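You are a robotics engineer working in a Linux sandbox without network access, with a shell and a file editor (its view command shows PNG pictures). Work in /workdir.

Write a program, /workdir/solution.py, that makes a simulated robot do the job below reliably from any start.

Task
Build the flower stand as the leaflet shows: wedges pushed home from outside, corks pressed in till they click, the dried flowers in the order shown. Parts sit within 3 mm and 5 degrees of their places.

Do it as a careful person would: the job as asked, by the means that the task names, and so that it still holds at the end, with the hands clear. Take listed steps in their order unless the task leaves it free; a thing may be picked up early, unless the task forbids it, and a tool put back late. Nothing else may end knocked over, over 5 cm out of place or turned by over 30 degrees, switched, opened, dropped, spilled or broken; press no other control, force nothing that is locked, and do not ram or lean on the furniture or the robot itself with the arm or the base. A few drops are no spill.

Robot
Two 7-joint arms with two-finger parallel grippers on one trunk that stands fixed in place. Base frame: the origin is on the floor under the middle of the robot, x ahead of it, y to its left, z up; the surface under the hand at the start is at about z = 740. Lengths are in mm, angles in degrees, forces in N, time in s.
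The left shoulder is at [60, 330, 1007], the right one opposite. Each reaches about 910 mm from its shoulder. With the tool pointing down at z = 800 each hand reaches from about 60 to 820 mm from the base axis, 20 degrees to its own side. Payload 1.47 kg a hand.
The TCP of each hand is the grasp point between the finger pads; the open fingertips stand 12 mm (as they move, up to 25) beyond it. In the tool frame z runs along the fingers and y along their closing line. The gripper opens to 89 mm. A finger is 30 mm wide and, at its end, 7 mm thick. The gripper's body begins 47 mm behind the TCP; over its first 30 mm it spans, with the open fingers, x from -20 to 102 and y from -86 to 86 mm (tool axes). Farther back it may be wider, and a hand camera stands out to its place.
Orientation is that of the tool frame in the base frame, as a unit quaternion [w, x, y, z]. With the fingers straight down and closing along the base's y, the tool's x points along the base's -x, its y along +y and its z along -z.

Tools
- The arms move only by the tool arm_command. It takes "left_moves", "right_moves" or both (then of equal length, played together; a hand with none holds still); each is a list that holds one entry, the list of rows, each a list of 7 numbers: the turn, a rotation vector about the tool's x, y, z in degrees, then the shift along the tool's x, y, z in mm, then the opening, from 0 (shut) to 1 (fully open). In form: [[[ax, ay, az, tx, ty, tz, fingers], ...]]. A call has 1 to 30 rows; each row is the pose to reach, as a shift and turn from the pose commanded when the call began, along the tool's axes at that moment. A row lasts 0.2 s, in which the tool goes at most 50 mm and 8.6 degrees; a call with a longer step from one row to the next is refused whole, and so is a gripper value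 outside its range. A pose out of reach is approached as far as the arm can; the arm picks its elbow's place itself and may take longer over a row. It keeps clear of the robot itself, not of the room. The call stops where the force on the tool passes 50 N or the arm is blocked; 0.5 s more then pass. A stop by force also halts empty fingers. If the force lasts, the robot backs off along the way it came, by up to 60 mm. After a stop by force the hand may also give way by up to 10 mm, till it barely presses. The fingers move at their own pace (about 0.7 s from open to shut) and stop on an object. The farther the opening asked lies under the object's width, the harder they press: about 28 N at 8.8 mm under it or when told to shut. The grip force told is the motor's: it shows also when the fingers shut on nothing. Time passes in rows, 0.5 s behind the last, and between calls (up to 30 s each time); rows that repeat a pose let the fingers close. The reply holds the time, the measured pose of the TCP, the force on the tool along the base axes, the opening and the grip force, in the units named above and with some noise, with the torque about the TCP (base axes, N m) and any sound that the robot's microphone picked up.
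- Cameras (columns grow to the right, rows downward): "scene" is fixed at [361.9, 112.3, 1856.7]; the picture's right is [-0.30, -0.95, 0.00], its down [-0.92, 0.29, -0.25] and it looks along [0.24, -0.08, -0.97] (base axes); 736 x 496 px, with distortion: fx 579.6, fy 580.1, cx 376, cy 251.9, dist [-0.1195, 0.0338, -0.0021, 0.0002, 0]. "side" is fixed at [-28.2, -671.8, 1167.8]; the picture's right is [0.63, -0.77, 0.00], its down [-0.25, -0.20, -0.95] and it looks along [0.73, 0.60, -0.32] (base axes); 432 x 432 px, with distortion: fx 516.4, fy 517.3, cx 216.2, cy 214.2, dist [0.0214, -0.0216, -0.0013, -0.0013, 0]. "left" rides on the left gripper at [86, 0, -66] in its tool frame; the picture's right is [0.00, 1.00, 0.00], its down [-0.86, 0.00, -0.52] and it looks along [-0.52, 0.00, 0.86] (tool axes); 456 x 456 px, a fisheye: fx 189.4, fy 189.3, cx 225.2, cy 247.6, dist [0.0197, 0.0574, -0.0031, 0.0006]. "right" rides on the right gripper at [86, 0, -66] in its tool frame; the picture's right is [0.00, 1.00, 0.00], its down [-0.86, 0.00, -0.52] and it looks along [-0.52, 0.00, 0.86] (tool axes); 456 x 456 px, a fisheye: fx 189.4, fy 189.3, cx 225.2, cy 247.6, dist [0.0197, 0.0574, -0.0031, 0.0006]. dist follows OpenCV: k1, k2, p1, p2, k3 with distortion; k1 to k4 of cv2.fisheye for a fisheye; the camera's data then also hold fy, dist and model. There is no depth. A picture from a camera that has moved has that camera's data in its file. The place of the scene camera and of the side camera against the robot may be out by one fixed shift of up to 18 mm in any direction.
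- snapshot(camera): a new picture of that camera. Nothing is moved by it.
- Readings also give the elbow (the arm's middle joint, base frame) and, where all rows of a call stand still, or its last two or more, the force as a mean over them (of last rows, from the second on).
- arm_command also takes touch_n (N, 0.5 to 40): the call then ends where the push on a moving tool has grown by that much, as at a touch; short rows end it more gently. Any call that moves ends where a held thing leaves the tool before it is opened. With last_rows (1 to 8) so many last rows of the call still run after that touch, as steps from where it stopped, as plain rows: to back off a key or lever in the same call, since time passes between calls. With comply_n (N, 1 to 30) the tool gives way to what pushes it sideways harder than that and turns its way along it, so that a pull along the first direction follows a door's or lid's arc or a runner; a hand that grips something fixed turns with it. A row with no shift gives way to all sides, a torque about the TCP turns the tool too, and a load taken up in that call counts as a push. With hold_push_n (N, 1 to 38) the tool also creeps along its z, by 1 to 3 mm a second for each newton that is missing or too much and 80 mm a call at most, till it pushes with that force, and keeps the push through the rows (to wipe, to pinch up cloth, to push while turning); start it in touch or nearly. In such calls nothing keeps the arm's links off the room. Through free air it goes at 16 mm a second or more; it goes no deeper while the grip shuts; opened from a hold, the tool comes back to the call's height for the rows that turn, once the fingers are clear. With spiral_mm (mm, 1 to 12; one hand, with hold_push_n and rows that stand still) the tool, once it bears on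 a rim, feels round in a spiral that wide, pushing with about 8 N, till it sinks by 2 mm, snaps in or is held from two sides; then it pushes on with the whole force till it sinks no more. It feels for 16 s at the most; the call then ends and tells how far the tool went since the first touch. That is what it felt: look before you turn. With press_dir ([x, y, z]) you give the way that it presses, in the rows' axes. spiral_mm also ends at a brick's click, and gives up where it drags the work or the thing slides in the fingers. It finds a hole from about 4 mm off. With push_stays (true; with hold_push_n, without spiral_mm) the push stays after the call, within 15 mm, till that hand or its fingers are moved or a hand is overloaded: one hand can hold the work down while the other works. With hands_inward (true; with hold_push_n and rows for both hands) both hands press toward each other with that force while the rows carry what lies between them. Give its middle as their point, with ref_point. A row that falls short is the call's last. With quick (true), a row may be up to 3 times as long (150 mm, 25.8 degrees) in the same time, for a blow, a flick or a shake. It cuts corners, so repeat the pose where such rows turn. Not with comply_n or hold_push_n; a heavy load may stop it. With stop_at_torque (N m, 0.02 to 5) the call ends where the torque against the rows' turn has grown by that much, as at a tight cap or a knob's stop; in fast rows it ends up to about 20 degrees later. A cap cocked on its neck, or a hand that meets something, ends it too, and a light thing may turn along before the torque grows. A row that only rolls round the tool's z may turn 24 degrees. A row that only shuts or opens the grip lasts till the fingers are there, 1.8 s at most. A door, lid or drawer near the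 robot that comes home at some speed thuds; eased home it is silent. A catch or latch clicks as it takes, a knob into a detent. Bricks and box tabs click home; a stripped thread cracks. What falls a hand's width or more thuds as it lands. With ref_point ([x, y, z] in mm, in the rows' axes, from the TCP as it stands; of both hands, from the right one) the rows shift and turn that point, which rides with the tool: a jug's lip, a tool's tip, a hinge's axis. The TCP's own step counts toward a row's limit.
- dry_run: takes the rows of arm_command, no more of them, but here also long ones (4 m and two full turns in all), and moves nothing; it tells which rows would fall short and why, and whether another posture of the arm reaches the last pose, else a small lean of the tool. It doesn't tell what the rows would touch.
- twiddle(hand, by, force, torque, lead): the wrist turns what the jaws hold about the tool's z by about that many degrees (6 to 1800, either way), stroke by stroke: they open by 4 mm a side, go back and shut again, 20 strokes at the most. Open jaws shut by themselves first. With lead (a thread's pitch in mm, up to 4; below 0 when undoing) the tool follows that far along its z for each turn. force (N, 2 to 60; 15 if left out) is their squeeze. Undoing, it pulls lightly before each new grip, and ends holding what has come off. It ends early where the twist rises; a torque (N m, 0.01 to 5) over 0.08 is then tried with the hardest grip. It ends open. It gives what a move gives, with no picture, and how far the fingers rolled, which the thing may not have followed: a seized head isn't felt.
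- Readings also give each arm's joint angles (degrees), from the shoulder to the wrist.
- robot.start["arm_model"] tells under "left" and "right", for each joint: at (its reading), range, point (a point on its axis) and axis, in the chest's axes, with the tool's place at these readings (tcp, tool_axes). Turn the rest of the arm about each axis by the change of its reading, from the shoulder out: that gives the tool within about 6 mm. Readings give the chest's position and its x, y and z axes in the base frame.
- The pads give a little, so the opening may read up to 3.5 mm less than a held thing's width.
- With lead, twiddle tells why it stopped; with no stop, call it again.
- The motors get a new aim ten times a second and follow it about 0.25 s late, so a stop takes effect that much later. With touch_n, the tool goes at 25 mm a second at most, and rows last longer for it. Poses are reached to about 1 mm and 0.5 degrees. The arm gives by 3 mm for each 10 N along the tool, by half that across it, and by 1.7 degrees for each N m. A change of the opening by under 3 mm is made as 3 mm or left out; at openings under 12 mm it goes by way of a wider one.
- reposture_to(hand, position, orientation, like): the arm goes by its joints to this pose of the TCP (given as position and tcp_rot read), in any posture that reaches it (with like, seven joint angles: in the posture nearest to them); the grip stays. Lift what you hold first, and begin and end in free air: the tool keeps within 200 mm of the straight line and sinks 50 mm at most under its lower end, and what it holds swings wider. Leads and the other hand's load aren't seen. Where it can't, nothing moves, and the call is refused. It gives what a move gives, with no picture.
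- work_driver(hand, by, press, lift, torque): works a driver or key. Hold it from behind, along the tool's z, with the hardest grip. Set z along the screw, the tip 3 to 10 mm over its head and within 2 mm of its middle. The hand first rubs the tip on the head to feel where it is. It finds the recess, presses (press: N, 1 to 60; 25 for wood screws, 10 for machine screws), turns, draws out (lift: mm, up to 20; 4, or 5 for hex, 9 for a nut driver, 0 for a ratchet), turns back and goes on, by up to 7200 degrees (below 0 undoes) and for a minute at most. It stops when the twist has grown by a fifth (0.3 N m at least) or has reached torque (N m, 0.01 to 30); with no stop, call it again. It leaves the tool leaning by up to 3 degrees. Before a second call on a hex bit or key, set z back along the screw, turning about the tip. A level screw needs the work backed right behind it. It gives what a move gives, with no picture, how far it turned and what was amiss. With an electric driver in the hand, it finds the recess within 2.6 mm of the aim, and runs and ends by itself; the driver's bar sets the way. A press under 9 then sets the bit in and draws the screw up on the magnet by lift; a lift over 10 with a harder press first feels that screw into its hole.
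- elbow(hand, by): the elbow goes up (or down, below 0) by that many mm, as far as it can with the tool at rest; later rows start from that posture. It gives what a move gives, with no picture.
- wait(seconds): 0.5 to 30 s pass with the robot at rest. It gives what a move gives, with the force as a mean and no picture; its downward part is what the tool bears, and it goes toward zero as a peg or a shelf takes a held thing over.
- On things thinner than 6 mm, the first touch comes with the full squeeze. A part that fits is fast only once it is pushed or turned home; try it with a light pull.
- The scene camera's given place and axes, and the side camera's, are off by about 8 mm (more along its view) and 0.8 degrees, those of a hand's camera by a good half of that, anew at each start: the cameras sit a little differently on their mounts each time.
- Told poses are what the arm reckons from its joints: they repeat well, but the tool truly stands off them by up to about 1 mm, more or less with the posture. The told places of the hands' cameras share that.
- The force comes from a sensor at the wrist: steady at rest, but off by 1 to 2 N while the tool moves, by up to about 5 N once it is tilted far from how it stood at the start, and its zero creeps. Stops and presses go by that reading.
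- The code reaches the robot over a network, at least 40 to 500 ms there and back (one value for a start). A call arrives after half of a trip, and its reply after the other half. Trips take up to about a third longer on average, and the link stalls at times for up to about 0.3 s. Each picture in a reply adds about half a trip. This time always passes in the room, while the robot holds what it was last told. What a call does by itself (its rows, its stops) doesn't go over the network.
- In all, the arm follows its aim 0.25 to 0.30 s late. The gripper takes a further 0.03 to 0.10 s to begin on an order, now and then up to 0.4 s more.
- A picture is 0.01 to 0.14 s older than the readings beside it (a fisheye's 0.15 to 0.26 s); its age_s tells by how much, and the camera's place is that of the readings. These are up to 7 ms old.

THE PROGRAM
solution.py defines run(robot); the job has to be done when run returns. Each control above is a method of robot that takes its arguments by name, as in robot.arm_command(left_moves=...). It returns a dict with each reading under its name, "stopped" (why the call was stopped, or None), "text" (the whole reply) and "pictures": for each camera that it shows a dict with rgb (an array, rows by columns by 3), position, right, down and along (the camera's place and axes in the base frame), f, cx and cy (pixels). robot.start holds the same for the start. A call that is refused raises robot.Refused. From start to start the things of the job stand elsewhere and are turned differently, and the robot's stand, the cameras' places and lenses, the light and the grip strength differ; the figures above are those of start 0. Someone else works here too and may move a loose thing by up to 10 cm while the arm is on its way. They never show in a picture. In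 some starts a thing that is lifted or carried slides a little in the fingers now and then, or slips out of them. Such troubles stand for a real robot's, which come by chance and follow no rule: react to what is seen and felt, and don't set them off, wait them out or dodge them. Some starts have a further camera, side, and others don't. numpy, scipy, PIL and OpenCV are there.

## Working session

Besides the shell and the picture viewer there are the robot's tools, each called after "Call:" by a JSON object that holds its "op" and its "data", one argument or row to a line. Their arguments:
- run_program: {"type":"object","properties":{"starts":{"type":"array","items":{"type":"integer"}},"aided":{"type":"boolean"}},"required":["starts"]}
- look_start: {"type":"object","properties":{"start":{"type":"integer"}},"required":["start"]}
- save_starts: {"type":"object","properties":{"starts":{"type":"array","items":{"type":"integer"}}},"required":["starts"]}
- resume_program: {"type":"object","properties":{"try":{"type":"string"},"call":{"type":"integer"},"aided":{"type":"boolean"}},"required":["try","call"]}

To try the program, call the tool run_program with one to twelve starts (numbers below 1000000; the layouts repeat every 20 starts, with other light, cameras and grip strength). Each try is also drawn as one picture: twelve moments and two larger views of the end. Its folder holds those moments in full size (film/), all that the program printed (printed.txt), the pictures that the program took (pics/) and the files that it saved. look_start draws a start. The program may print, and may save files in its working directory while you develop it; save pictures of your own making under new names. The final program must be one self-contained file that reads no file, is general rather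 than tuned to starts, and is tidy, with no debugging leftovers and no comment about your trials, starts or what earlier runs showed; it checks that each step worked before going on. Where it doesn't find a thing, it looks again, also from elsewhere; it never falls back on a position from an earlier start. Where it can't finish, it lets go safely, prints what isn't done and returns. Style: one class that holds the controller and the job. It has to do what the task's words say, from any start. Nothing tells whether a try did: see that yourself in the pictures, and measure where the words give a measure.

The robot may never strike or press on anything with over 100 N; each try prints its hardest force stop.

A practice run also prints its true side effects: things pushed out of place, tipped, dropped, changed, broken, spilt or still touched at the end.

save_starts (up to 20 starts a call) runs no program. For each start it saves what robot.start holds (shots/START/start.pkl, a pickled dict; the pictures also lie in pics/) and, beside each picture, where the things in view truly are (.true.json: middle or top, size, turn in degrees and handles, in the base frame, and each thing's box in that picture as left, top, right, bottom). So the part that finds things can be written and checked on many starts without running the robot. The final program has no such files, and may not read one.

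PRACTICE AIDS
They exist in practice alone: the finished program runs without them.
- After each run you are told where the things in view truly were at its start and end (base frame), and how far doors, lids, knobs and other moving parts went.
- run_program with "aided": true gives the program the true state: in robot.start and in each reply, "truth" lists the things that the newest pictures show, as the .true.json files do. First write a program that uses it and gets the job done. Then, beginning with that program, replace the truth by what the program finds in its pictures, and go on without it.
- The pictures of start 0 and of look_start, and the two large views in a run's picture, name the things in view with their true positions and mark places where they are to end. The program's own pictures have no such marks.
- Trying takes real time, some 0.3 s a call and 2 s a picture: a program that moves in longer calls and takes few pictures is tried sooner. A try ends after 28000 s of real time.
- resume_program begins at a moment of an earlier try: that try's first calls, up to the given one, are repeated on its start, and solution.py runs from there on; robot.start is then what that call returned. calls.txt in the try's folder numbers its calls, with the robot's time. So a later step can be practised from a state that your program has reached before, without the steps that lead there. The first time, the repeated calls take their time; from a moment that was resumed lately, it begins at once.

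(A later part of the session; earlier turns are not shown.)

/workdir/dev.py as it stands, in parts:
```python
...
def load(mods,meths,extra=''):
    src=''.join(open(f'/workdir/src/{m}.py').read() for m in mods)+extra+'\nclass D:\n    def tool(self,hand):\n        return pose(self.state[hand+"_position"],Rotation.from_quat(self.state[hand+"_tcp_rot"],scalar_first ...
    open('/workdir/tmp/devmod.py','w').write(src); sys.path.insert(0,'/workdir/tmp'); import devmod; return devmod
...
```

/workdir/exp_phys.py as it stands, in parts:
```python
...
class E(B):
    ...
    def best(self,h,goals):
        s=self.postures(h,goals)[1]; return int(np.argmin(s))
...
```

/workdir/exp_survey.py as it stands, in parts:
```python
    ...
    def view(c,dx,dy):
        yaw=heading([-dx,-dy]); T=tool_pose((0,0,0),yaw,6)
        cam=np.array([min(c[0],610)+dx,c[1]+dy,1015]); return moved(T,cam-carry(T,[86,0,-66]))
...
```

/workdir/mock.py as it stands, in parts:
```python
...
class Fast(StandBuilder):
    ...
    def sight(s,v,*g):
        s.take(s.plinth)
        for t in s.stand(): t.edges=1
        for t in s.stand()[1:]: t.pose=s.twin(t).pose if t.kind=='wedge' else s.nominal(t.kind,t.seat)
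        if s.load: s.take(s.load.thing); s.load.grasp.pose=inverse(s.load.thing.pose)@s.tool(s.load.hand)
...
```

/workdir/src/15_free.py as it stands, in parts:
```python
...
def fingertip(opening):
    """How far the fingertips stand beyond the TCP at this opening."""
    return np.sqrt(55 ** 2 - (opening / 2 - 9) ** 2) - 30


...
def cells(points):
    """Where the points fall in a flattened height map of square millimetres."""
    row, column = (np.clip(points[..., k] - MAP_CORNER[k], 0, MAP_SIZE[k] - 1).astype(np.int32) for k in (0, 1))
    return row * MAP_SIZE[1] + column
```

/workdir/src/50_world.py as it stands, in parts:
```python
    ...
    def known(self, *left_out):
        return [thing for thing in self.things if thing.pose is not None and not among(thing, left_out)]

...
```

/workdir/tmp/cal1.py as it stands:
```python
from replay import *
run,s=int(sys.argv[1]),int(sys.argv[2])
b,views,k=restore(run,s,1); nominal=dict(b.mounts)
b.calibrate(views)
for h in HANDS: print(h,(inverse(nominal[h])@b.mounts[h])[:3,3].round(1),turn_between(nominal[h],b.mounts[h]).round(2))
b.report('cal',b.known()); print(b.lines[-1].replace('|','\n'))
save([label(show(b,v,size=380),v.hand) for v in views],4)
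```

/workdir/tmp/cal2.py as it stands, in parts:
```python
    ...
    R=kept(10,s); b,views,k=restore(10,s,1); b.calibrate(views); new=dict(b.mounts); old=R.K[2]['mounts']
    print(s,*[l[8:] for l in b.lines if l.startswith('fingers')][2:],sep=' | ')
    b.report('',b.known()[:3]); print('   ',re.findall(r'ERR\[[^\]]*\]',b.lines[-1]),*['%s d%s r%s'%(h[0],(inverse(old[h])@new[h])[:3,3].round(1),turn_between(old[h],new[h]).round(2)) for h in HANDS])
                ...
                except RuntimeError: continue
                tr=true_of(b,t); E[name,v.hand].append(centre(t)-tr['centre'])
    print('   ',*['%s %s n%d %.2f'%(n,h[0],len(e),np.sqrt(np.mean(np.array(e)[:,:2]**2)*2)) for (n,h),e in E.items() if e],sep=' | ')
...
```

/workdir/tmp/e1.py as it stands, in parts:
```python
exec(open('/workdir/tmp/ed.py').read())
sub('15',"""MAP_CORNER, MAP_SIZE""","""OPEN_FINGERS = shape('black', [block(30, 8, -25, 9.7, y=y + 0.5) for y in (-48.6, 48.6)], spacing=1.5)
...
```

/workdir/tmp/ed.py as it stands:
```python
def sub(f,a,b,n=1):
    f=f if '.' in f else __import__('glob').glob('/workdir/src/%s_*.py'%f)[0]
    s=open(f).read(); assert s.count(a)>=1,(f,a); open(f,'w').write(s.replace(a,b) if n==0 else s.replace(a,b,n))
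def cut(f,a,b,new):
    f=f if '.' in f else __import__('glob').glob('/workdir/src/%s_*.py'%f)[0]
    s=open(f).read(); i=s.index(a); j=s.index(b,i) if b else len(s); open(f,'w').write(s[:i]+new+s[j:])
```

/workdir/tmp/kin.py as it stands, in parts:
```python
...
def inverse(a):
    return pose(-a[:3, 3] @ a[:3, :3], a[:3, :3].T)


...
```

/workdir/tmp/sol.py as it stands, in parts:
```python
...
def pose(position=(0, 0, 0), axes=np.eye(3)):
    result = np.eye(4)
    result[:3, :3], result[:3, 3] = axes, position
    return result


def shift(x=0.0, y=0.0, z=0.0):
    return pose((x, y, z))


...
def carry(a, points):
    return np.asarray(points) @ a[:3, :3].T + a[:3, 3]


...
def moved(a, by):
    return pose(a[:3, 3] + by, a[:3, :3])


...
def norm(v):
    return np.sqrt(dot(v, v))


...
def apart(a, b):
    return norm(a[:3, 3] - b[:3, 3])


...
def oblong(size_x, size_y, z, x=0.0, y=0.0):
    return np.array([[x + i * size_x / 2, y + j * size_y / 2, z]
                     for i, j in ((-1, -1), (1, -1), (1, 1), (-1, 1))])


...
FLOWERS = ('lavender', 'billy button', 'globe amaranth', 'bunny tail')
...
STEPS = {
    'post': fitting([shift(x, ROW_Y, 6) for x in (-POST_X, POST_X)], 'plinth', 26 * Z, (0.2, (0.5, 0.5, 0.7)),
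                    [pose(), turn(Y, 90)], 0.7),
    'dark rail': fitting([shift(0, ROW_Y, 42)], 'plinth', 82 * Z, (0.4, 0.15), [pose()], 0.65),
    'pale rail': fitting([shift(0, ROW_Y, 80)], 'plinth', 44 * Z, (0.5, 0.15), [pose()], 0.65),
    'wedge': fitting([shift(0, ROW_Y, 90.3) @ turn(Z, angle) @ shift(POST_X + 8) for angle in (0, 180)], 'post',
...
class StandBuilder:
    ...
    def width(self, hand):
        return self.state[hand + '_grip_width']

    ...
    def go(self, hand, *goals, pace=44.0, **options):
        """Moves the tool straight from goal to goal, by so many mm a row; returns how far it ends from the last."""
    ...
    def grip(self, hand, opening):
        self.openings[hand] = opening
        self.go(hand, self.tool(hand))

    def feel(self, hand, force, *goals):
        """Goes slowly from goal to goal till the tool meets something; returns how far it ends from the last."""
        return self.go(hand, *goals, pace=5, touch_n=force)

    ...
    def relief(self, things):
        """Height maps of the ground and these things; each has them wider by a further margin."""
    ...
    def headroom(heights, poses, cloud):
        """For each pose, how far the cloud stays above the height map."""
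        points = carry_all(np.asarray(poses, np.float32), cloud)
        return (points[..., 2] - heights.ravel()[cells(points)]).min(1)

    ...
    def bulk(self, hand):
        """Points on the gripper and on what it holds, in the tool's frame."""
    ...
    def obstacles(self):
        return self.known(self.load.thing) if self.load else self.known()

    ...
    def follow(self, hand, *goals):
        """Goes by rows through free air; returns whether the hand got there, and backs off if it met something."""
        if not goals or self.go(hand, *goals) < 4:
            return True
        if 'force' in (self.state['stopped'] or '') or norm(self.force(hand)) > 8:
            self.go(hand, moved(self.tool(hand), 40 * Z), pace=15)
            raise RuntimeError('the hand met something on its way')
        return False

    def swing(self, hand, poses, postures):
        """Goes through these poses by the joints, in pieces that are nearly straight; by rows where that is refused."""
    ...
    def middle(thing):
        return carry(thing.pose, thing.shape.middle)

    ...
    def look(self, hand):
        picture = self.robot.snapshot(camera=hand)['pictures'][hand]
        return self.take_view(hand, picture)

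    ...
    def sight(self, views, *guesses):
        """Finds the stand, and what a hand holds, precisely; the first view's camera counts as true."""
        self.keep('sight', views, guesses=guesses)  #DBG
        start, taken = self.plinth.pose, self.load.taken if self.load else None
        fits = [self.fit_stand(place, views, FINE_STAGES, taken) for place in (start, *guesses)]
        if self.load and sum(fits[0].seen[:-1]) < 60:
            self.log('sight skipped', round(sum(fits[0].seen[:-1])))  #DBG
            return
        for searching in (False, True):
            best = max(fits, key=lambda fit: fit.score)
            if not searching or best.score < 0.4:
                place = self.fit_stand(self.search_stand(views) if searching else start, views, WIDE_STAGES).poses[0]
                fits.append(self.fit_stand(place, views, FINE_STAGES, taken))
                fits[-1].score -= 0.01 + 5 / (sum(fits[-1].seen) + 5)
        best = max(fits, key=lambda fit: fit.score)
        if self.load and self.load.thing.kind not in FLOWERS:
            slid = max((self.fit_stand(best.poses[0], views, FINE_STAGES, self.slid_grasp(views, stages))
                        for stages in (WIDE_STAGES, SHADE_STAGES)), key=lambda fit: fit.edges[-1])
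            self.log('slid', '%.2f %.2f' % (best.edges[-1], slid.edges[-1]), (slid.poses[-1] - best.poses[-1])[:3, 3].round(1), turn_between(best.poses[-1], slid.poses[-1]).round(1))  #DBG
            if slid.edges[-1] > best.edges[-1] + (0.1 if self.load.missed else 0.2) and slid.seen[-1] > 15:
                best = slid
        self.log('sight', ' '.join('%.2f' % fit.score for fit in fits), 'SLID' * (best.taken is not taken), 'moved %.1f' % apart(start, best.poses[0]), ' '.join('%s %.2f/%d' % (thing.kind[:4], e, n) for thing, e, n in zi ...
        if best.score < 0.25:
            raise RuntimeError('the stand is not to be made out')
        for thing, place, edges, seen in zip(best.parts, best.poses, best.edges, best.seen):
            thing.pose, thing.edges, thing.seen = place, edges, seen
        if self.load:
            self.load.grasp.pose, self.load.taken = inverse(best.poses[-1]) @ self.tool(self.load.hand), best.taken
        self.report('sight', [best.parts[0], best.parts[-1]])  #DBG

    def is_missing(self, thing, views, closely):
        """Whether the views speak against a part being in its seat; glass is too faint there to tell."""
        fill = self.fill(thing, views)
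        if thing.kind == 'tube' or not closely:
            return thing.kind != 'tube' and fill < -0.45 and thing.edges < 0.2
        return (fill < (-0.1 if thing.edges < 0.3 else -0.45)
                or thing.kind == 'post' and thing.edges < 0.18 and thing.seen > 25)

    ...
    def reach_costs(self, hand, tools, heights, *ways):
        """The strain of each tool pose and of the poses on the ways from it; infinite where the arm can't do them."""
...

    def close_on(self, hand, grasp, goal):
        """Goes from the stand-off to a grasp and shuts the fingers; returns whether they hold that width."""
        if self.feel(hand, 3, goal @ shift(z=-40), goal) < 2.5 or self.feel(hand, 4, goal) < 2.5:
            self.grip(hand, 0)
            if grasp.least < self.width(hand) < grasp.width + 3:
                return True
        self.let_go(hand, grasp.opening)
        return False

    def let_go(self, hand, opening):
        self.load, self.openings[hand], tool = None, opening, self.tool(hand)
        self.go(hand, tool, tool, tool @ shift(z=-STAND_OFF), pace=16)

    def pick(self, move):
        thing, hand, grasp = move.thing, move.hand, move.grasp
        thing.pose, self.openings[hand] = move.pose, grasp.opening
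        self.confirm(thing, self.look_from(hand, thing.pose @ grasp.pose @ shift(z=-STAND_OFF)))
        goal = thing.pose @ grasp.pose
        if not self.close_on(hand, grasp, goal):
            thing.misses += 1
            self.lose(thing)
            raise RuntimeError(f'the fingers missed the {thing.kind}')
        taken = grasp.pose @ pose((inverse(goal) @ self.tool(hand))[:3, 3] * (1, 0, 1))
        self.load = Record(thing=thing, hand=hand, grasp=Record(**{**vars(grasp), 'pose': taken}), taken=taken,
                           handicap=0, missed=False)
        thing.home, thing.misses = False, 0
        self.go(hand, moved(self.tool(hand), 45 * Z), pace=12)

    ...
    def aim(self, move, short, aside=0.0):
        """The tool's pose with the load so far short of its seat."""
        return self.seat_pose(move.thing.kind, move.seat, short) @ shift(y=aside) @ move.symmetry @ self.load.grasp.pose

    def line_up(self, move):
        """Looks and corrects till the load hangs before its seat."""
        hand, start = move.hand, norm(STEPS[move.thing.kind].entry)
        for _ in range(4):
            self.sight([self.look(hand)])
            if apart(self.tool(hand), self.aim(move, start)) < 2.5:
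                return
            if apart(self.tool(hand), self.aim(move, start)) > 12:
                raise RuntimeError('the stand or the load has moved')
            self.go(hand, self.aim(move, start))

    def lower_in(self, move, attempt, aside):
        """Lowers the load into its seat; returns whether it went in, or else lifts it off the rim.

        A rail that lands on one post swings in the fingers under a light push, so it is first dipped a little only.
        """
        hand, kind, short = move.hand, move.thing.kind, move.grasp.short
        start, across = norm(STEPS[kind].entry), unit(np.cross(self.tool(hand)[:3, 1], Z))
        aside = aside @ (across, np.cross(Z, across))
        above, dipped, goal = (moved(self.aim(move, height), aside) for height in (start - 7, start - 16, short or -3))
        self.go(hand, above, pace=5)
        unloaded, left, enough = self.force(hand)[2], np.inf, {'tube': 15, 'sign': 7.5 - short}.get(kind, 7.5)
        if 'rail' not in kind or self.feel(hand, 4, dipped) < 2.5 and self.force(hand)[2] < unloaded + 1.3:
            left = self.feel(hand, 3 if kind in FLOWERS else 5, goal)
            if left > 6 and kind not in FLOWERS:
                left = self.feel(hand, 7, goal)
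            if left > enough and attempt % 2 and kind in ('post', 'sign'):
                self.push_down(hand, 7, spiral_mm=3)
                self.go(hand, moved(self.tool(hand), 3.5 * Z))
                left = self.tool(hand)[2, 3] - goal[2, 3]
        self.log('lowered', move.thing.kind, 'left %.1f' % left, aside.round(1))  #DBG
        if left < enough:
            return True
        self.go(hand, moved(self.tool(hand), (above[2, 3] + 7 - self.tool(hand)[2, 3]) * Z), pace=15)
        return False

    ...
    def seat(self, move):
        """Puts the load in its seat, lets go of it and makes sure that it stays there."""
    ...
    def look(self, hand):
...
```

```bash
cd /workdir; sed -i "s/tr=true_of(b,t); E\[name,v.hand\].append(centre(t)-tr\['centre'\])/tr=true_of(b,t)\n                if tr and norm(centre(t)-tr['centre'])<6: E[name,v.hand].append(centre(t)-tr['centre'])/; s/if l.startswith('fingers')\]\[2:\]/if l.startswith('fingers')][4:]/" tmp/cal2.py; (./py tmp/cal2.py 41 43 45 46 47 49 > tmp/o1.txt 2>&1 &  sleep 2; ./py tmp/cal2.py 52 53 54 55 58 71 > tmp/o2.txt 2>&1; wait); cat tmp/o1.txt tmp/o2.txt | cut -c1-220
```

```text
41 | left [0.3  0.47 0.47 0.46] [-0.   0.7  0.3] | right [0.3  0.49 0.49 0.49] [-0.1 -0.2  0. ]
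    ['ERR[0.1 -0.2 -0.1 y-0 t0]', 'ERR[1.0 0.9 0.1 y-1 t0]', 'ERR[0.5 1.3 0.1 y-1 t0]'] l d[0.  0.8 0.7] r[ 0.   -0.    0.01] r d[ 0.  -0.1  0.1] r[ 0.01 -0.01 -0.01]
    | old l n6 1.23 | old r n3 0.67 | new l n6 1.02 | new r n3 0.77
43 | left [0.3  0.48 0.48 0.48] [ 0.1  0.4 -0.1] | right [0.3  0.45 0.45 0.45] [-0.4  0.1 -0.4]
    ['ERR[-0.1 0.1 0.1 y0 t0]', 'ERR[0.4 0.5 0.2 y0 t0]', 'ERR[0.7 1.0 0.3 y0 t0]'] l d[-0.   0.7 -0.1] r[0.04 0.02 0.  ] r d[-0.5  0.2 -1. ] r[ 0.01  0.   -0.01]
    | old l n4 0.86 | old r n1 0.80 | new l n4 0.93 | new r n1 0.95
45 | left [0.3  0.47 0.47 0.47] [-0.1  0.   0.9] | right [0.3  0.46 0.46 0.46] [ 0.3 -0.3  0.7]
    ['ERR[0.2 0.2 -0.1 y-0 t0]', 'ERR[-0.2 0.9 0.2 y0 t0]', 'ERR[0.5 1.3 0.2 y0 t0]'] l d[-0.2  0.3  1.3] r[ 0.02  0.   -0.01] r d[ 0.2 -0.4  0.9] r[-0.02 -0.   -0.01]
    | old l n8 1.47 | old r n2 0.74 | new l n8 0.93 | new r n2 0.73
46 | left [0.3  0.49 0.49 0.49] [-0.   0.2  0.9] | right [0.3  0.48 0.47 0.47] [ 0.  -0.2  0.5]
    ['ERR[0.3 0.2 -0.0 y0 t0]', 'ERR[0.5 0.4 0.2 y0 t0]', 'ERR[0.7 0.6 0.3 y0 t0]'] l d[0.1 0.6 1.3] r[ 0.03 -0.02 -0.  ] r d[ 0.2 -0.4  0.8] r[-0.02 -0.02 -0.  ]
    | old l n7 0.95 | old r n2 0.46 | new l n7 1.02 | new r n2 0.76
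47 | left [0.3  0.45 0.45 0.45] [-0.2  0.2  0.6] | right [0.3  0.44 0.44 0.44] [-0.1 -0.1  0.2]
    ['ERR[0.4 0.5 -0.1 y0 t0]', 'ERR[-0.2 0.4 -0.0 y0 t0]', 'ERR[-0.1 0.2 -0.1 y0 t0]'] l d[0.2 0.7 0.6] r[ 0.04 -0.06  0.01] r d[0.  0.4 0.2] r[ 0.05 -0.01 -0.01]
    | old l n7 0.83 | old r n3 1.59 | new l n7 1.13 | new r n3 1.37
49 | left [0.3  0.47 0.47 0.47] [-0.   0.4 -0.4] | right [0.3  0.43 0.43 0.43] [ 0.  -0.4 -0.1]
    ['ERR[0.5 0.1 0.2 y0 t0]', 'ERR[0.7 1.3 0.3 y-0 t0]', 'ERR[0.4 1.3 0.4 y-0 t0]'] l d[ 0.3  1.1 -0.6] r[ 0.06 -0.04  0.  ] r d[ 0.1 -0.3 -0.5] r[-0.01 -0.   -0.01]
    | old l n7 1.08 | old r n2 0.58 | new l n7 1.05 | new r n2 0.81
old 52 1.078641944011807
new 52 1.0049965051447227
52 | left [0.3  0.48 0.48 0.48] [-0.2  0.4 -0.1] | right [0.3 0.5 0.5 0.5] [-0.2  0.   0.2]
    ['ERR[0.5 0.9 -0.2 y0 t0]', 'ERR[0.5 1.4 0.2 y-0 t0]', 'ERR[-0.4 1.4 0.4 y-0 t0]'] l d[-0.3  0.7 -0.3] r[ 0.01  0.02 -0.01] r d[-0.3  0.2 -0. ] r[ 0.01  0.01 -0.01]
    | old l n1 0.47 | old r n2 1.35 | new l n1 0.91 | new r n2 1.47
53 | left [0.3  0.47 0.47 0.47] [-0.1  0.3 -0.3] | right [0.3  0.45 0.45 0.45] [-0.1  0.   0.7]
    ['ERR[0.5 -0.6 -0.1 y0 t0]', 'ERR[0.6 0.0 0.2 y0 t0]', 'ERR[0.4 0.0 0.2 y0 t0]'] l d[ 0.1  0.6 -0.3] r[ 0.04 -0.01 -0.  ] r d[-0.   0.4  1.1] r[ 0.04 -0.01  0.  ]
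    | old l n2 1.14 | old r n6 1.01 | new l n2 1.04 | new r n6 1.14
54 | left [0.3  0.46 0.46 0.46] [-0.7  0.8 -1.2] | right [0.3  0.49 0.49 0.49] [-0.3 -0.2  0.4]
    ['ERR[1.8 1.0 0.2 y0 t0]', 'ERR[2.8 1.3 0.2 y0 t0]', 'ERR[2.8 1.8 0.1 y0 t0]'] l d[-1.2  2.5 -1.6] r[0.21 0.06 0.02] r d[-0.5 -0.3  0.3] r[-0.02  0.03  0.01]
    | old l n3 3.20 | new l n3 3.37
55 | left [0.3  0.48 0.48 0.48] [0.1 0.1 0.3] | right [0.3  0.47 0.47 0.47] [ 0.1 -0.1  0.4]
    ['ERR[0.5 0.4 -0.2 y-0 t0]', 'ERR[0.4 0.3 0.1 y0 t0]', 'ERR[0.2 0.1 0.1 y0 t0]'] l d[0.1 0.3 0.7] r[0.02 0.01 0.01] r d[ 0.2 -0.3  0.4] r[-0.01 -0.02  0.01]
    | old l n5 0.61 | old r n1 1.18 | new l n5 0.70 | new r n1 1.07
58 | left [0.3  0.45 0.45 0.45] [0.1 0.  0.1] | right [0.3  0.48 0.48 0.48] [ 0.  -0.5  0.1]
    ['ERR[-0.1 -0.3 0.1 y0 t0]', 'ERR[0.0 0.4 0.1 y-0 t0]', 'ERR[-0.2 0.6 0.1 y-0 t0]'] l d[ -1.4   8.9 -11.2] r[0.14 0.21 0.48] r d[ 2.7 -0.7  0. ] r[ 0.01 -0.42  0.55]
    | old l n1 2.96 | new l n2 1.17
71 | left [0.3  0.47 0.47 0.47] [-0.1  0.1  0.6] | right [0.3  0.44 0.44 0.44] [ 0.  -0.7  0.2]
    ['ERR[-0.8 0.6 -0.1 y-0 t0]', 'ERR[-0.5 0.8 0.0 y0 t0]', 'ERR[-0.2 0.9 -0.1 y0 t0]'] l d[0.3 0.4 0.6] r[ 0.03 -0.05  0.02] r d[-0.1 -0.7  0. ] r[ 0.    0.01 -0.02]
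    | old l n5 0.72 | old r n1 2.46 | new l n5 0.93 | new r n1 0.57
old 27 1.5390226219156986
new 28 1.4658365434252532
```

```bash
cd /workdir; ./py tmp/cal1.py 10 54; W=330 ./lg.py 10 54 0 100 q | grep -v 'sight\|slid' | head -24
```

```text
left [-3.1  2.6 -5.7] [-0.53  0.    0.43]
right [-2.2  4.5 -2.6] [ 0.13 -0.31  0.43]
  cal plinth (613.8 90.0 751.2) y87 t0L ERR[1.8 1.0 0.2 y0 t0] 
 pale rail (583.8 387.3 761.2) y173 t0L ERR[2.8 1.3 0.2 y0 t0] 
 dark rail (593.8 471.8 761.1) y-7 t0L ERR[2.8 1.8 0.1 y0 t0] 
 rail tray (583.6 387.4 752.5) y-7 t0L 
 parts tray (601.0 -219.4 763.2) y-0 t0L
38 k1 search plinth 306 205 [612.2 89.5 750.9] fill 0.97 edges 0.31 True
 search pale rail 219 133 [585.2 385.4 761.] fill 0.64 edges 0.19 True
 search plinth 297 207 [614.1 88.5 750.7] fill 0.99 edges 0.71 True
 search pale rail 210 125 [584.4 388.1 761.] fill 0.73 edges 0.64 True
 laid out dark rail fill 0.70 edges 0.59
 laid out rail tray fill 0.67 edges 0.44
 search parts tray 368 321 [600.6 -219.4 763.2] fill 0.77 edges 0.44 True
 search post 485 190 [693.4 190.8 748.] fill 0.97 edges 0.57 True
 search post 304 75 [540.9 338.3 802.] fill 0.93 edges 0.51 True
 laid out lavender fill 0.74 edges 0.61
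 laid out billy button fill 0.74 edges 0.60
 laid out globe amaranth fill 0.81 edges 0.65
 laid out bunny tail fill 0.67 edges 0.56
 search tube 229 99 [532.4 -179.9 794.] fill 0.91 edges 0.60 True
 search tube 162 68 [560.5 -352.9 786.] fill 0.89 edges 0.57 True
 search tube 94 68 [599.5 -184.9 794.] fill 0.87 edges 0.52 True
 search tube 26 26 [635.5 -302.8 794.] fill 0.82 edges 0.56 True
 search cork 1116 229 [735.5 -87.3 750.5] fill 0.96 edges 0.71 True
 search cork 887 214 [495.1 -85.5 750.5] fill 0.97 edges 0.73 True
 search cork 673 167 [453.6 -231.2 750.5] fill 0.84 edges 0.29 True
 search cork 506 126 [521.6 -291.5 758.5] fill 0.88 edges 0.73 True
 search cork 380 40 [683.4 199.2 760.5] fill 0.68 edges 0.14 True
 search cork 340 191 [864.6 153. 762.6] fill 0.79 edges 0.20 True
 search cork 149 80 [866. 157.6 760.6] fill 0.94 edges 0.15 True
```

View /workdir/tmp/o.png

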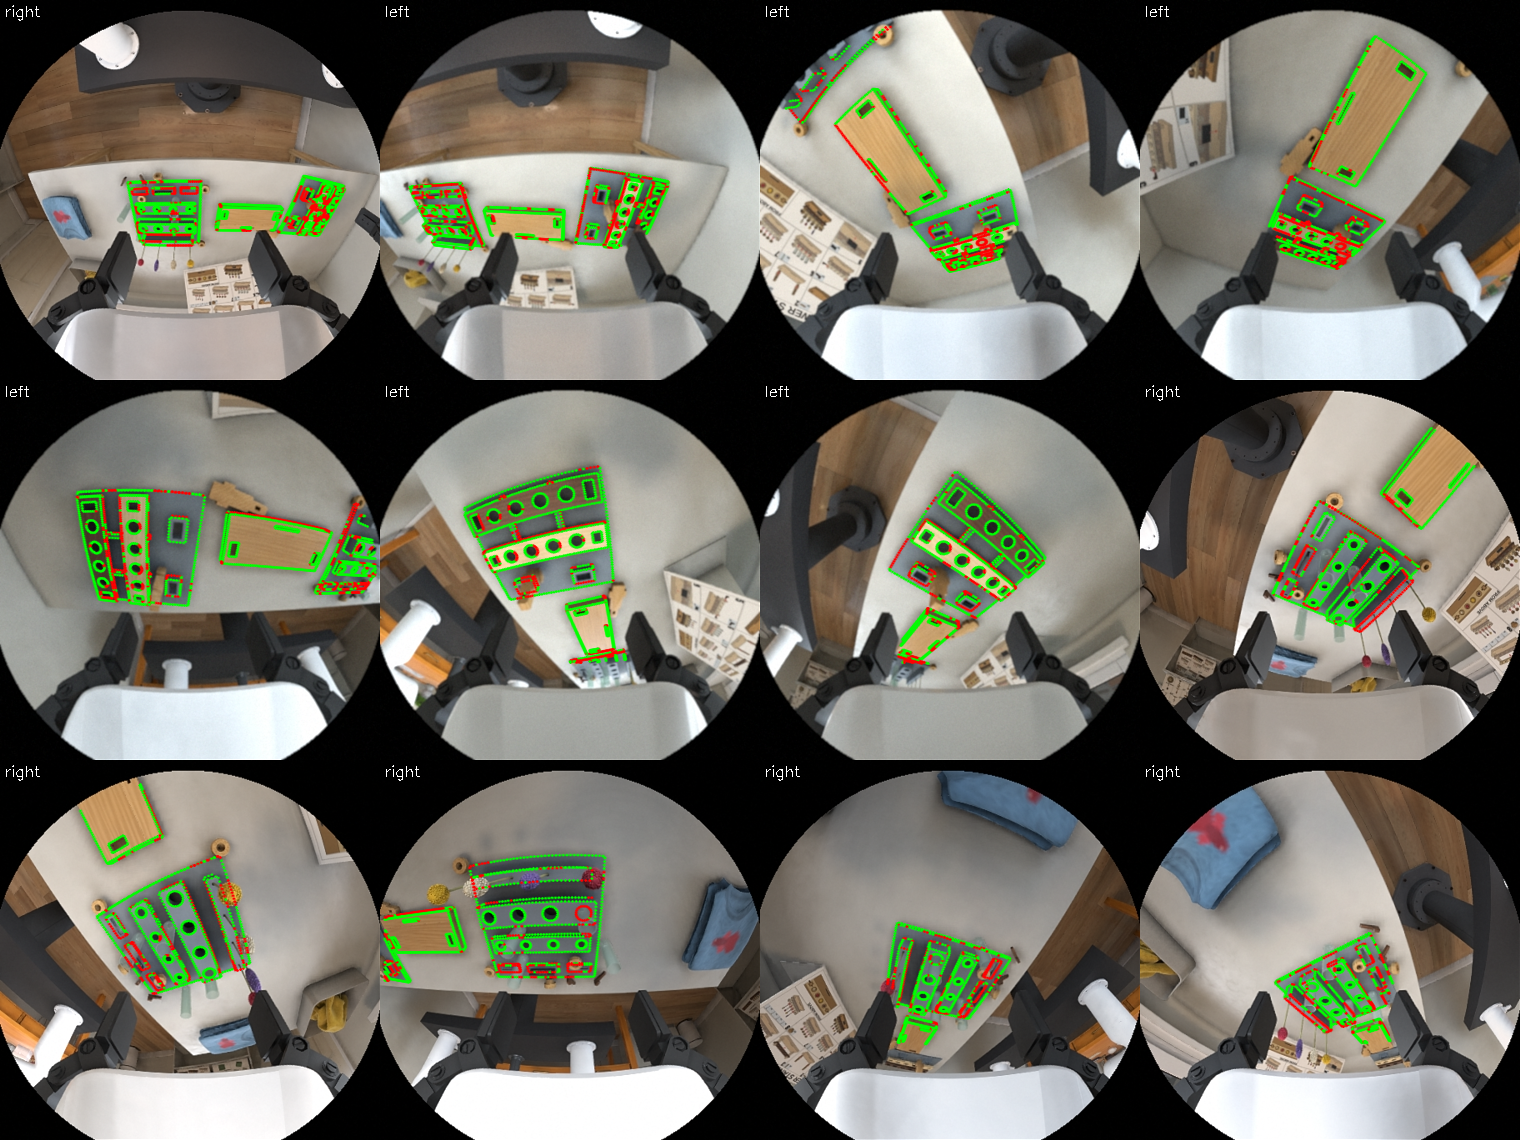

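```bash
cd /workdir; cat > tmp/e2.py <<'E'
exec(open('/workdir/tmp/ed.py').read())
cut('60','    def line_up(self, move):','    def lower_in(','''    def sight_from_beside(self, hand):
        """Holds the load to one side, where there is room, for the camera to see the stand past it and the hand."""
        tool, heights = self.tool(hand), self.relief(self.obstacles())[-1]
        ways = np.array([[tool @ shift(y=side * step) for step in (20, 40, 60)] for side in (-1, 1)])
        costs = self.reach_costs(hand, ways[:, -1], heights)
        costs[[self.headroom(heights, way, self.bulk(hand)).min() < 3 for way in ways]] = np.inf
        if costs.min() < np.inf:
            self.follow(hand, ways[costs.argmin(), -1])
        try:
            self.sight([self.look(hand)])
        finally:
            self.follow(hand, tool)

    def line_up(self, move):
        """Looks and corrects till the load hangs before its seat."""
        hand, start = move.hand, norm(STEPS[move.thing.kind].entry)
        for _ in range(4):
            if 'rail' in move.thing.kind or not self.sight([self.look(hand)]):
                self.sight_from_beside(hand)
            if apart(self.tool(hand), self.aim(move, start)) < 2.5:
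                return
            if apart(self.tool(hand), self.aim(move, start)) > 12:
                raise RuntimeError('the stand or the load has moved')
            self.go(hand, self.aim(move, start))

''')
sub('60','''        try:
            self.sight([self.look(hand)])
        finally:
            self.follow(hand, tool)
''','''        self.sight([self.look(hand)])
        self.follow(hand, tool)
''')
sub('52','''        """Finds the stand, and what a hand holds, precisely; the first view's camera counts as true."""''','''        """Finds the stand, and what a hand holds, precisely; returns whether enough of the stand was in view."""''')
sub('52','''  #DBG
            return
        for searching''','''  #DBG
            return False
        for searching''')
sub('52','''[best.parts[0], best.parts[-1]])  #DBG
''','''[best.parts[0], best.parts[-1]])  #DBG
        return True
''')
sub('52','''        return (fill < (-0.1 if thing.edges < 0.3 else -0.45)
                or thing.kind == 'post' and thing.edges < 0.18 and thing.seen > 25)''','''        return (thing.edges < 0.3 and fill < -0.1 or thing.edges < 0.47 and fill < -0.45
                or thing.kind == 'post' and thing.edges < 0.18 and thing.seen > 25)''')
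cut('60','    def close_on(','    def let_go(','''    def close_on(self, hand, grasp, goal, floor=0.0):
        """Goes from the stand-off to a grasp and shuts the fingers; returns whether they hold that width.

        Fingertips that would end just above the floor of a thin thing feel for it first.
        """
        if self.feel(hand, 3, goal @ shift(z=-40), goal) < 2.5 or self.feel(hand, 4, goal) < 2.5:
            gap = carry(self.tool(hand), oblong(30, grasp.width, fingertip(grasp.width)))[:, 2].min() - floor
            if 0.5 < gap < 4:
                self.go(hand, moved(self.tool(hand), -gap * Z), pace=1, touch_n=2)
            self.grip(hand, 0)
            if grasp.least < self.width(hand) < grasp.width + 3:
                return True
        self.let_go(hand, grasp.opening)
        return False

''')
sub('60','''        goal = thing.pose @ grasp.pose
        if not self.close_on(hand, grasp, goal):
''','''        goal, floor = thing.pose @ grasp.pose, self.relief(self.known(thing))[0].ravel()[cells(self.middle(thing))]
        if not self.close_on(hand, grasp, goal, floor * (thing.kind in ('wedge', 'sign', *FLOWERS))):
''')
E
./py tmp/e2.py; grep -n "Record\|def " mock.py | head -60; cat m2.sh
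```

```text
11:def fine_solids(k):
22:def in_hole(k,p):
32:def inside(solids,p,m):
39:def world(s):
40:    return [Record(kind=k,shape=SHAPES[k],pose=p,level=l,seat=None,home=False) for k,p,l in pickle.load(open(f'/workdir/tmp/world{s}.pkl','rb'))]
43:    def __init__(s,n,fast,trouble):
54:    def note(s,*a):
57:    def picture(s,h):
62:        g=Record(kind='g',pose=s.T[h],shape=gripper_shape(round(s.w[h])))
79:    def tick(s,dt):
81:    def enter(s):
83:    def truth(s):
86:    def snapshot(s,camera):
88:    def reply(s,stopped=None,**more):
93:    def stand(s): return [s.plinth]+[t for t in s.things if t.seat is not None]
94:    def near_seat(s,t,P):
109:    def contact(s,h,T,w):
128:    def set(s,h,T):
142:    def drop(s,t):
152:    def fingers(s,h,w):
183:                s.held=Record(hand=h,all=[t]+[o for o in s.stand() if o is not t]*drag,rel=rel,drag=drag,origin=t.pose,touching=touching,plinth=s.plinth.pose)
187:    def arms(s,h):
191:    def arm_command(s,touch_n=None,hold_push_n=None,press_dir=None,spiral_mm=None,**kw):
234:    def reposture_to(s,hand,position,orientation,like):
244:def bare(w): so=np.r_[gripper_shape(w).solids,CAMERA_AND_WRIST]; return np.r_[surface(so[:4],4),surface(so[4:],10)]
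246:    def twin(s,t): return s.robot.things[[t is o for o in s.things].index(True)]
247:    def take(s,t):
251:    def calibrate(s,v): s.edge=s.robot.edge
252:    def recheck(s,v):
255:    def fill(s,t,v): return 1 if apart(t.pose,s.twin(t).pose)<10 else -1
256:    def find_lost(s,*a):
259:    def confirm(s,t,v):
262:    def sight(s,v,*g):
267:    def keep(s,*a,**k): s.truth=[]
268:    def report(s,*a): pass
269:    def next_step(s):
#!/bin/bash
# m2.sh "options" starts...
o=$1; shift; a=(); b=(); i=0; for x in "$@"; do if ((i%2)); then b+=($x); else a+=($x); fi; ((i++)); done
python3 mock.py $o "${a[@]}" > tmp/o1.txt 2>&1 &
sleep 1; python3 mock.py $o "${b[@]}" > tmp/o2.txt 2>&1; wait; cat tmp/o1.txt tmp/o2.txt
```

```bash
cd /workdir; cat > tmp/e3.py <<'E'
exec(open('/workdir/tmp/ed.py').read())
sub('60','''        if not self.close_on(hand, grasp, goal, floor * (thing.kind in ('wedge', 'sign', *FLOWERS))):
''','''        thin = thing.kind in ('wedge', 'sign', *FLOWERS) and abs(thing.pose[2, 2]) < 0.5
        if not self.close_on(hand, grasp, goal, floor * thin):
''')
E
./py tmp/e3.py; sed -n '109,151p;191,233p;244,300p' mock.py | cut -c1-220
```

```text
    def contact(s,h,T,w):
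        g=carry(T,bare(round(w))); H=s.held if s.held and s.held.hand==h else None; clouds=[('gripper',g,H.all if H else [])]
        if H and not H.drag:
            P=T@H.rel; t=H.all[0]; skip=[t]; ns=s.near_seat(t,P)
            if ns:
                skip+=s.stand()
                if ns[1]<-.2: return 'seat'
            if norm((P-H.origin)[:2,3])<3: skip+=H.touching
            clouds.append(('load',carry(P,t.shape.cloud[::3]),skip))
        if H and H.drag: clouds.append(('plinth',carry(T@H.rel@inverse(H.origin)@H.plinth,s.plinth.shape.cloud[::9])+Z,H.all))
        for name,c,skip in clouds:
            if ((c[:,2]<TABLE-.3)&(c[:,0]>s.edge)).any(): return name+'/table'
            if name!='plinth' and (c[:,2]<s.ground.ravel()[cells(c)]-1).any(): return name+'/ground'
            if ((c[:,0]>s.edge+480)&(c[:,2]<TABLE+1.7*(c[:,0]-s.edge-460))).any(): return name+'/leaflet'
            lo,hi=c.min(0),c.max(0)
            for t in s.things:
                m=carry(t.pose,t.shape.middle)
                if among(t,skip) or (m<lo-t.shape.span).any() or (m>hi+t.shape.span).any(): continue
                if inside(FINE[t.kind],carry(inverse(t.pose),c[norm(c-m)<t.shape.span+1]),-.35).any(): return name+'/'+t.kind
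    def set(s,h,T):
        s.T[h]=T; H=s.held
        if H and H.hand==h:
            M=T@H.rel@inverse(H.all[0].pose)
            for t in H.all: t.pose=M@t.pose
        for v in s.victims:
            if v.seat is None and not(H and among(v,H.all)) and norm(carry(v.pose,v.shape.middle)-T[:3,3])<130 and (v is s.plinth or abs(carry(v.pose,v.shape.corners)[:,2].min()-TABLE)<1) and not H:
                s.victims=[o for o in s.victims if o is not v]; G=s.stand() if v is s.plinth else [v]; free=s.k.free_table([t for t in s.things if not among(t,G)])
                for _ in range(200):
                    M=about(carry(v.pose,v.shape.middle),pose(np.r_[s.rng.uniform(-70,70,2),0])@turn(Z,s.rng.uniform(-30,30)))
                    if free[cells(carry(M@v.pose,v.shape.cloud[::5]))].min()>15:
                        for t in G: t.pose=M@t.pose
                        s.note('moved',v.kind); break
                break
    def drop(s,t):
        m=t.shape; ups=(m.rests[:,None]@m.symmetries)[...,2,:3].reshape(-1,3)
        if len(m.symmetries)>2: ups=(m.rests@turn(Z,180-heading(t.pose[2])))[:,2,:3]
        up=ups[np.argmax(ups@t.pose[2,:3])]
        if t.kind in('tube',*FLOWERS): up=ups[1]
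        t.pose=about(carry(t.pose,m.middle),tip_onto(t.pose[:3,:3]@up,Z))@t.pose; t.pose=moved(t.pose,Z*(TABLE-carry(t.pose,m.corners)[:,2].min())); t.level=True
        free=s.k.free_table([o for o in s.things if o is not t])
        for r in np.linspace(0,200,400):
            P=moved(t.pose,np.r_[s.rng.normal(size=2)*r,0])
            if free[cells(carry(P,m.cloud[::3]))].min()>3: t.pose=P; break
    def arm_command(s,touch_n=None,hold_push_n=None,press_dir=None,spiral_mm=None,**kw):
        s.enter(); (key,rows),=kw.items(); h=key[:-6]; rows=np.array(rows[0]); assert 1<=len(rows)<=30 and (rows[:,6]>=0).all() and (rows[:,6]<=1).all()
        start=s.T[h]; P=[start]+[start@pose(r[3:6])@turn(r[:3],1) for r in rows]; stopped=None; more={}; seen=set(); s.t+=.9
        for a,b in zip(P,P[1:]):
            if apart(a,b)>50 or norm(turn_between(a,b))>8.6: s.note('REFUSED step'); s.cpu=time.process_time(); raise s.Refused('step')
        if not s.fast or 1: P=[start]+[moved(p,s.rng.normal(size=3)*.15) for p in P[1:]]
        if hold_push_n:
            H=s.held; s.t+=1.5
            if spiral_mm and H:
                s.t+=8; t=H.all[0]; s.note('spiral',t.kind)
                for _ in range(400):
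                    T=moved(start,np.r_[s.rng.uniform(-3,3,2),0]); ns=s.near_seat(t,T@H.rel)
                    if ns: s.set(h,moved(T,-Z*ns[1])); break
            else:
                for t in s.things:
                    if t.kind=='cork' and t.seat is not None and norm(carry(t.pose,11*Z)-carry(start,25*Z))<14 and hold_push_n>=min(s.snapf,38) and not t.home: t.home=True; more['heard']='snap'
            return s.reply(None,**more)
        if s.held and s.trouble and not s.held.drag and apart(start,P[-1])>30 and s.rng.random()<.03 and not s.near_seat(s.held.all[0],s.held.all[0].pose):
            t=s.held.all[0]
            if s.rng.random()<.5: s.held=None; s.drop(t); s.w[h]=0; s.note('slipped',t.kind); return s.reply('left the tool')
            s.held.rel=about(15*Z,shift(*s.rng.normal(size=3)*(2,0,2))@turn(Y,s.rng.normal()*4))@s.held.rel; s.note('slid',t.kind)
        for a,b,r in zip(P,P[1:],rows):
            s.t+=.2; q,c=s.k.postures(h,[b],s.q[h])
            if np.isinf(c[0]): s.note('fell short',h,b[:3,3].round(),s.q[h].round()); break
            if abs(q[0]-s.q[h]).max()>40: s.note('joint leap',abs(q[0]-s.q[h]).round())
            s.q[h]=q[0]; n=int(apart(a,b)/(.7 if touch_n else 12))+1
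            for k in range(n):
                T=blend(a,b,(k+1)/n); c=s.contact(h,T,s.w[h])
                if c=='load/post' and s.held.all[0].kind=='wedge' and touch_n:
                    for t in s.stand(): t.pose=moved(t.pose,(T-s.T[h])[:3,3]*(1,1,0))
                    c='pushes stand'
                elif c and touch_n:
                    stopped='force changed: '+c; break
                if c and c not in seen and c!='seat': seen.add(c); s.note('HIT',c,T[:3,3].round())
                s.set(h,T)
            c=s.arms(h)
            if c and c[:4] not in seen: seen.add(c[:4]); s.note('HIT',c)
            if stopped: break
            w0=s.w[h]; s.fingers(h,r[6]*89)
            if s.w[h]>w0+1:
                c=s.contact(h,s.T[h],s.w[h])
                if c: s.note('OPEN HIT',c)
        return s.reply(stopped)
def bare(w): so=np.r_[gripper_shape(w).solids,CAMERA_AND_WRIST]; return np.r_[surface(so[:4],4),surface(so[4:],10)]
class Fast(StandBuilder):
    def twin(s,t): return s.robot.things[[t is o for o in s.things].index(True)]
    def take(s,t):
        o=s.twin(t); P=o.pose@t.shape.symmetries
        if t.pose is not None and len(P)>2: P=[o.pose@turn(Z,heading((inverse(o.pose)@t.pose)[:,0]))]
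        t.pose=P[0] if t.pose is None else max(P,key=lambda p:np.trace(p[:3,:3].T@t.pose[:3,:3])); t.level=o.level
    def calibrate(s,v): s.edge=s.robot.edge
    def recheck(s,v):
        for t in s.obstacles():
            if not among(t,s.stand()) and apart(t.pose,s.twin(t).pose)>10: s.lose(t)
    def fill(s,t,v): return 1 if apart(t.pose,s.twin(t).pose)<10 else -1
    def find_lost(s,*a):
        for t in s.things:
            if t.pose is None: s.take(t)
    def confirm(s,t,v):
        b=t.pose; s.take(t)
        if apart(b,t.pose)>4: s.lose(t); raise RuntimeError('moved')
    def sight(s,v,*g):
        s.take(s.plinth)
        for t in s.stand(): t.edges=1
        for t in s.stand()[1:]: t.pose=s.twin(t).pose if t.kind=='wedge' else s.nominal(t.kind,t.seat)
        if s.load: s.take(s.load.thing); s.load.grasp.pose=inverse(s.load.thing.pose)@s.tool(s.load.hand)
    def keep(s,*a,**k): s.truth=[]
    def report(s,*a): pass
    def next_step(s):
        if s.setbacks>(12 if s.robot.trouble else 5): s.setbacks=np.inf; raise RuntimeError('mock limit')
        return StandBuilder.next_step(s)
if __name__=='__main__':
    fast='fast' in sys.argv; trouble='trouble' in sys.argv
    for n in [int(a) for a in sys.argv[1:] if a.isdigit()]:
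        d=f'/workdir/tmp/mock{n}'; os.makedirs(d,exist_ok=True); os.chdir(d); t0=time.time()
        m=Mock(n,fast,trouble); m.b=b=(Fast if fast else StandBuilder)(m)
        if 'signdrop' in sys.argv: t=m.things[-1]; t.pose=pose((600,0,760))@turn(Z,m.rng.uniform(0,360))@turn(X,90); m.drop(t)
        try: b.build()
        except Exception: print(traceback.format_exc()[-900:])
        L=open('log.txt').read().splitlines()
        print(f'== {n}: sim {m.t:.0f}s cpu {m.used:.0f} real {time.time()-t0:.0f} calls {b.calls} missing',[t.kind for t in m.things if t.kind in STEPS and (t.seat is None or t.kind in('wedge','cork') and not t.home)],'p
        print('   ',' | '.join(m.warn[:14])); print('   ',' | '.join(l.replace('SETBACK ','').strip() for l in L if 'SETBACK' in l)[:600],flush=True)
```

```bash
cd /workdir; python3 - <<'E'
import re
s=open('mock.py').read()
s=s.replace("s.load.grasp.pose=inverse(s.load.thing.pose)@s.tool(s.load.hand)\n","s.load.grasp.pose=inverse(s.load.thing.pose)@s.tool(s.load.hand)\n        return True\n")
open('mock.py','w').write(s)
E
(./m2.sh fast $(seq 0 19) > tmp/mock_all.txt 2>&1 &) ; W=190 ./lg.py 10 53 178 290 2>/dev/null | grep -v 'slid\| sight 0' | head -70
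```

```text
179 #87 r r5 t5 [617.9 -151.3 867.3] l23 w 16.0 TOUCH3
180 #88 r r5 t7 [617.5 -151.5 867.2] l24 w 16.0 TOUCH3
198 #89 r r4 hold_push_n=7 spiral_mm=3 [617.6 -152.3 864.7] l24 F [0.7, 3.6, 5.4] w 16.0
199 #90 r r1 [616.3 -153.1 864.9] l23 F [0.6, 2.8, 1.6] w 16.0
 lowered post left 18.1 [0.6 0.4 0.]
200 #91 r r1 [616.6 -155.6 875.] l23 w 16.0
 sight plinth (549.7 -72.7 750.9) y-57 t0L ERR[-0.3 -0.7 -0.1 y-0 t0] | post (630.1 -146.9 825.4) y-55 t0L ERR[11.1 6.1 0.4 y0 t-15]
201 #93 r r1 [606.2 -158.9 875.2] l24 w 16.0
 sight plinth (550.0 -72.5 751.2) y-57 t0L ERR[-0.0 -0.5 0.2 y-0 t0] | post (620.4 -150.4 825.8) y-57 t0L ERR[11.4 5.6 0.8 y-0 t-15]
203 #95 r r3 [607.3 -159.3 868.9] l24 w 16.0
204 #96 r r5 t5 [607.5 -159.3 867.6] l24 w 16.0 TOUCH3
206 #97 r r5 t7 [607.5 -159.2 867.6] l24 w 16.0 TOUCH3
 lowered post left 20.9 [0.4 -0.6 0.]
206 #98 r r1 [607.5 -159.1 875.9] l23 w 16.0
 sight plinth (550.0 -72.4 751.3) y-57 t0L ERR[0.0 -0.4 0.3 y-0 t0] | post (621.5 -150.9 826.4) y-58 t0L ERR[11.5 6.1 0.4 y-1 t-15]
208 #100 r r3 [606.8 -158.6 868.] l24 w 16.0
209 #101 r r5 t5 [607.2 -158.5 867.6] l24 w 16.0 TOUCH3
211 #102 r r5 t7 [606.7 -157.6 867.8] l23 w 16.0 TOUCH3
228 #103 r r4 hold_push_n=7 spiral_mm=3 [606.8 -161.7 866.] l24 F [2.5, 0.3, 5.2] w 16.0
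229 #104 r r1 [604.1 -161.1 865.7] l23 w 16.0
 lowered post left 18.9 [-0.4 0.6 0.]
230 #105 r r1 [603.5 -160.9 874.3] l23 w 16.0
 sight plinth (550.3 -72.6 751.3) y-57 t0L ERR[0.3 -0.6 0.3 y-0 t0] | post (618.4 -152.1 825.3) y-57 t1L ERR[15.4 8.9 -0.7 y-0 t-21]
231 #107 r r1 [606. -159.7 875.2] l24 w 16.0
 sight plinth (550.2 -72.5 751.3) y-57 t0L ERR[0.2 -0.5 0.3 y-0 t0] | post (621.9 -150.2 826.5) y-57 t0L ERR[15.9 9.8 -0.5 y-0 t-21]
233 #109 r r3 [604.6 -161. 868.] l24 w 16.0
234 #110 r r5 t5 [604.8 -160.6 865.7] l24 w 16.0 TOUCH3
236 #111 r r4 t7 [605.1 -159.9 865.7] l24 w 16.0 TOUCH3
 lowered post left 19.7 [-1.2 -0.8 0.]
236 #112 r r1 [604.5 -161.1 875.1] l24 w 16.0
 sight plinth (550.0 -72.8 751.2) y-57 t0L ERR[0.0 -0.8 0.2 y-0 t0] | post (620.3 -151.9 826.3) y-57 t0L ERR[16.3 9.1 -0.7 y-0 t-21]
238 #114 r r3 [606.5 -159.2 867.9] l25 w 16.0
239 #115 r r5 t5 [606.3 -158.9 865.6] l25 w 16.0 TOUCH3
241 #116 r r4 t7 [606.9 -158.8 865.2] l25 w 16.0 TOUCH3
258 #117 r r4 hold_push_n=7 spiral_mm=3 [607.5 -160.4 861.] l25 F [0.3, 2.7, 5.6] w 16.0
259 #118 r r1 [607.5 -162.2 861.] l24 F [0.5, 1.1, 3.0] w 16.0
 lowered post left 15.0 [1.2 0.8 0.]
260 #119 r r1 [606.4 -162.8 873.1] l24 w 16.0
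 SETBACK the post does not go in
 PLAN post right seat None cost 17.1 grasp 56 [622. -153. 824.] park [634. -205. 740.]
276 #120 r r1 [606.4 -162.3 898.8] l24 w 16.0
277 #121 r repost [617. -214. 892.4] l24 w 16.0
278 #122 r r1 [618.2 -213.1 867.9] l24 w 16.0
280 #123 r r7 t3 [616.9 -213.1 839.] l24 w 16.0 TOUCH7
283 #124 r r7 [594.9 -225.7 893.6] l24 w 29.6
289 #125 r r25 [586.2 -187.8 923.5] l25 w 88.9
#126Lr 
```

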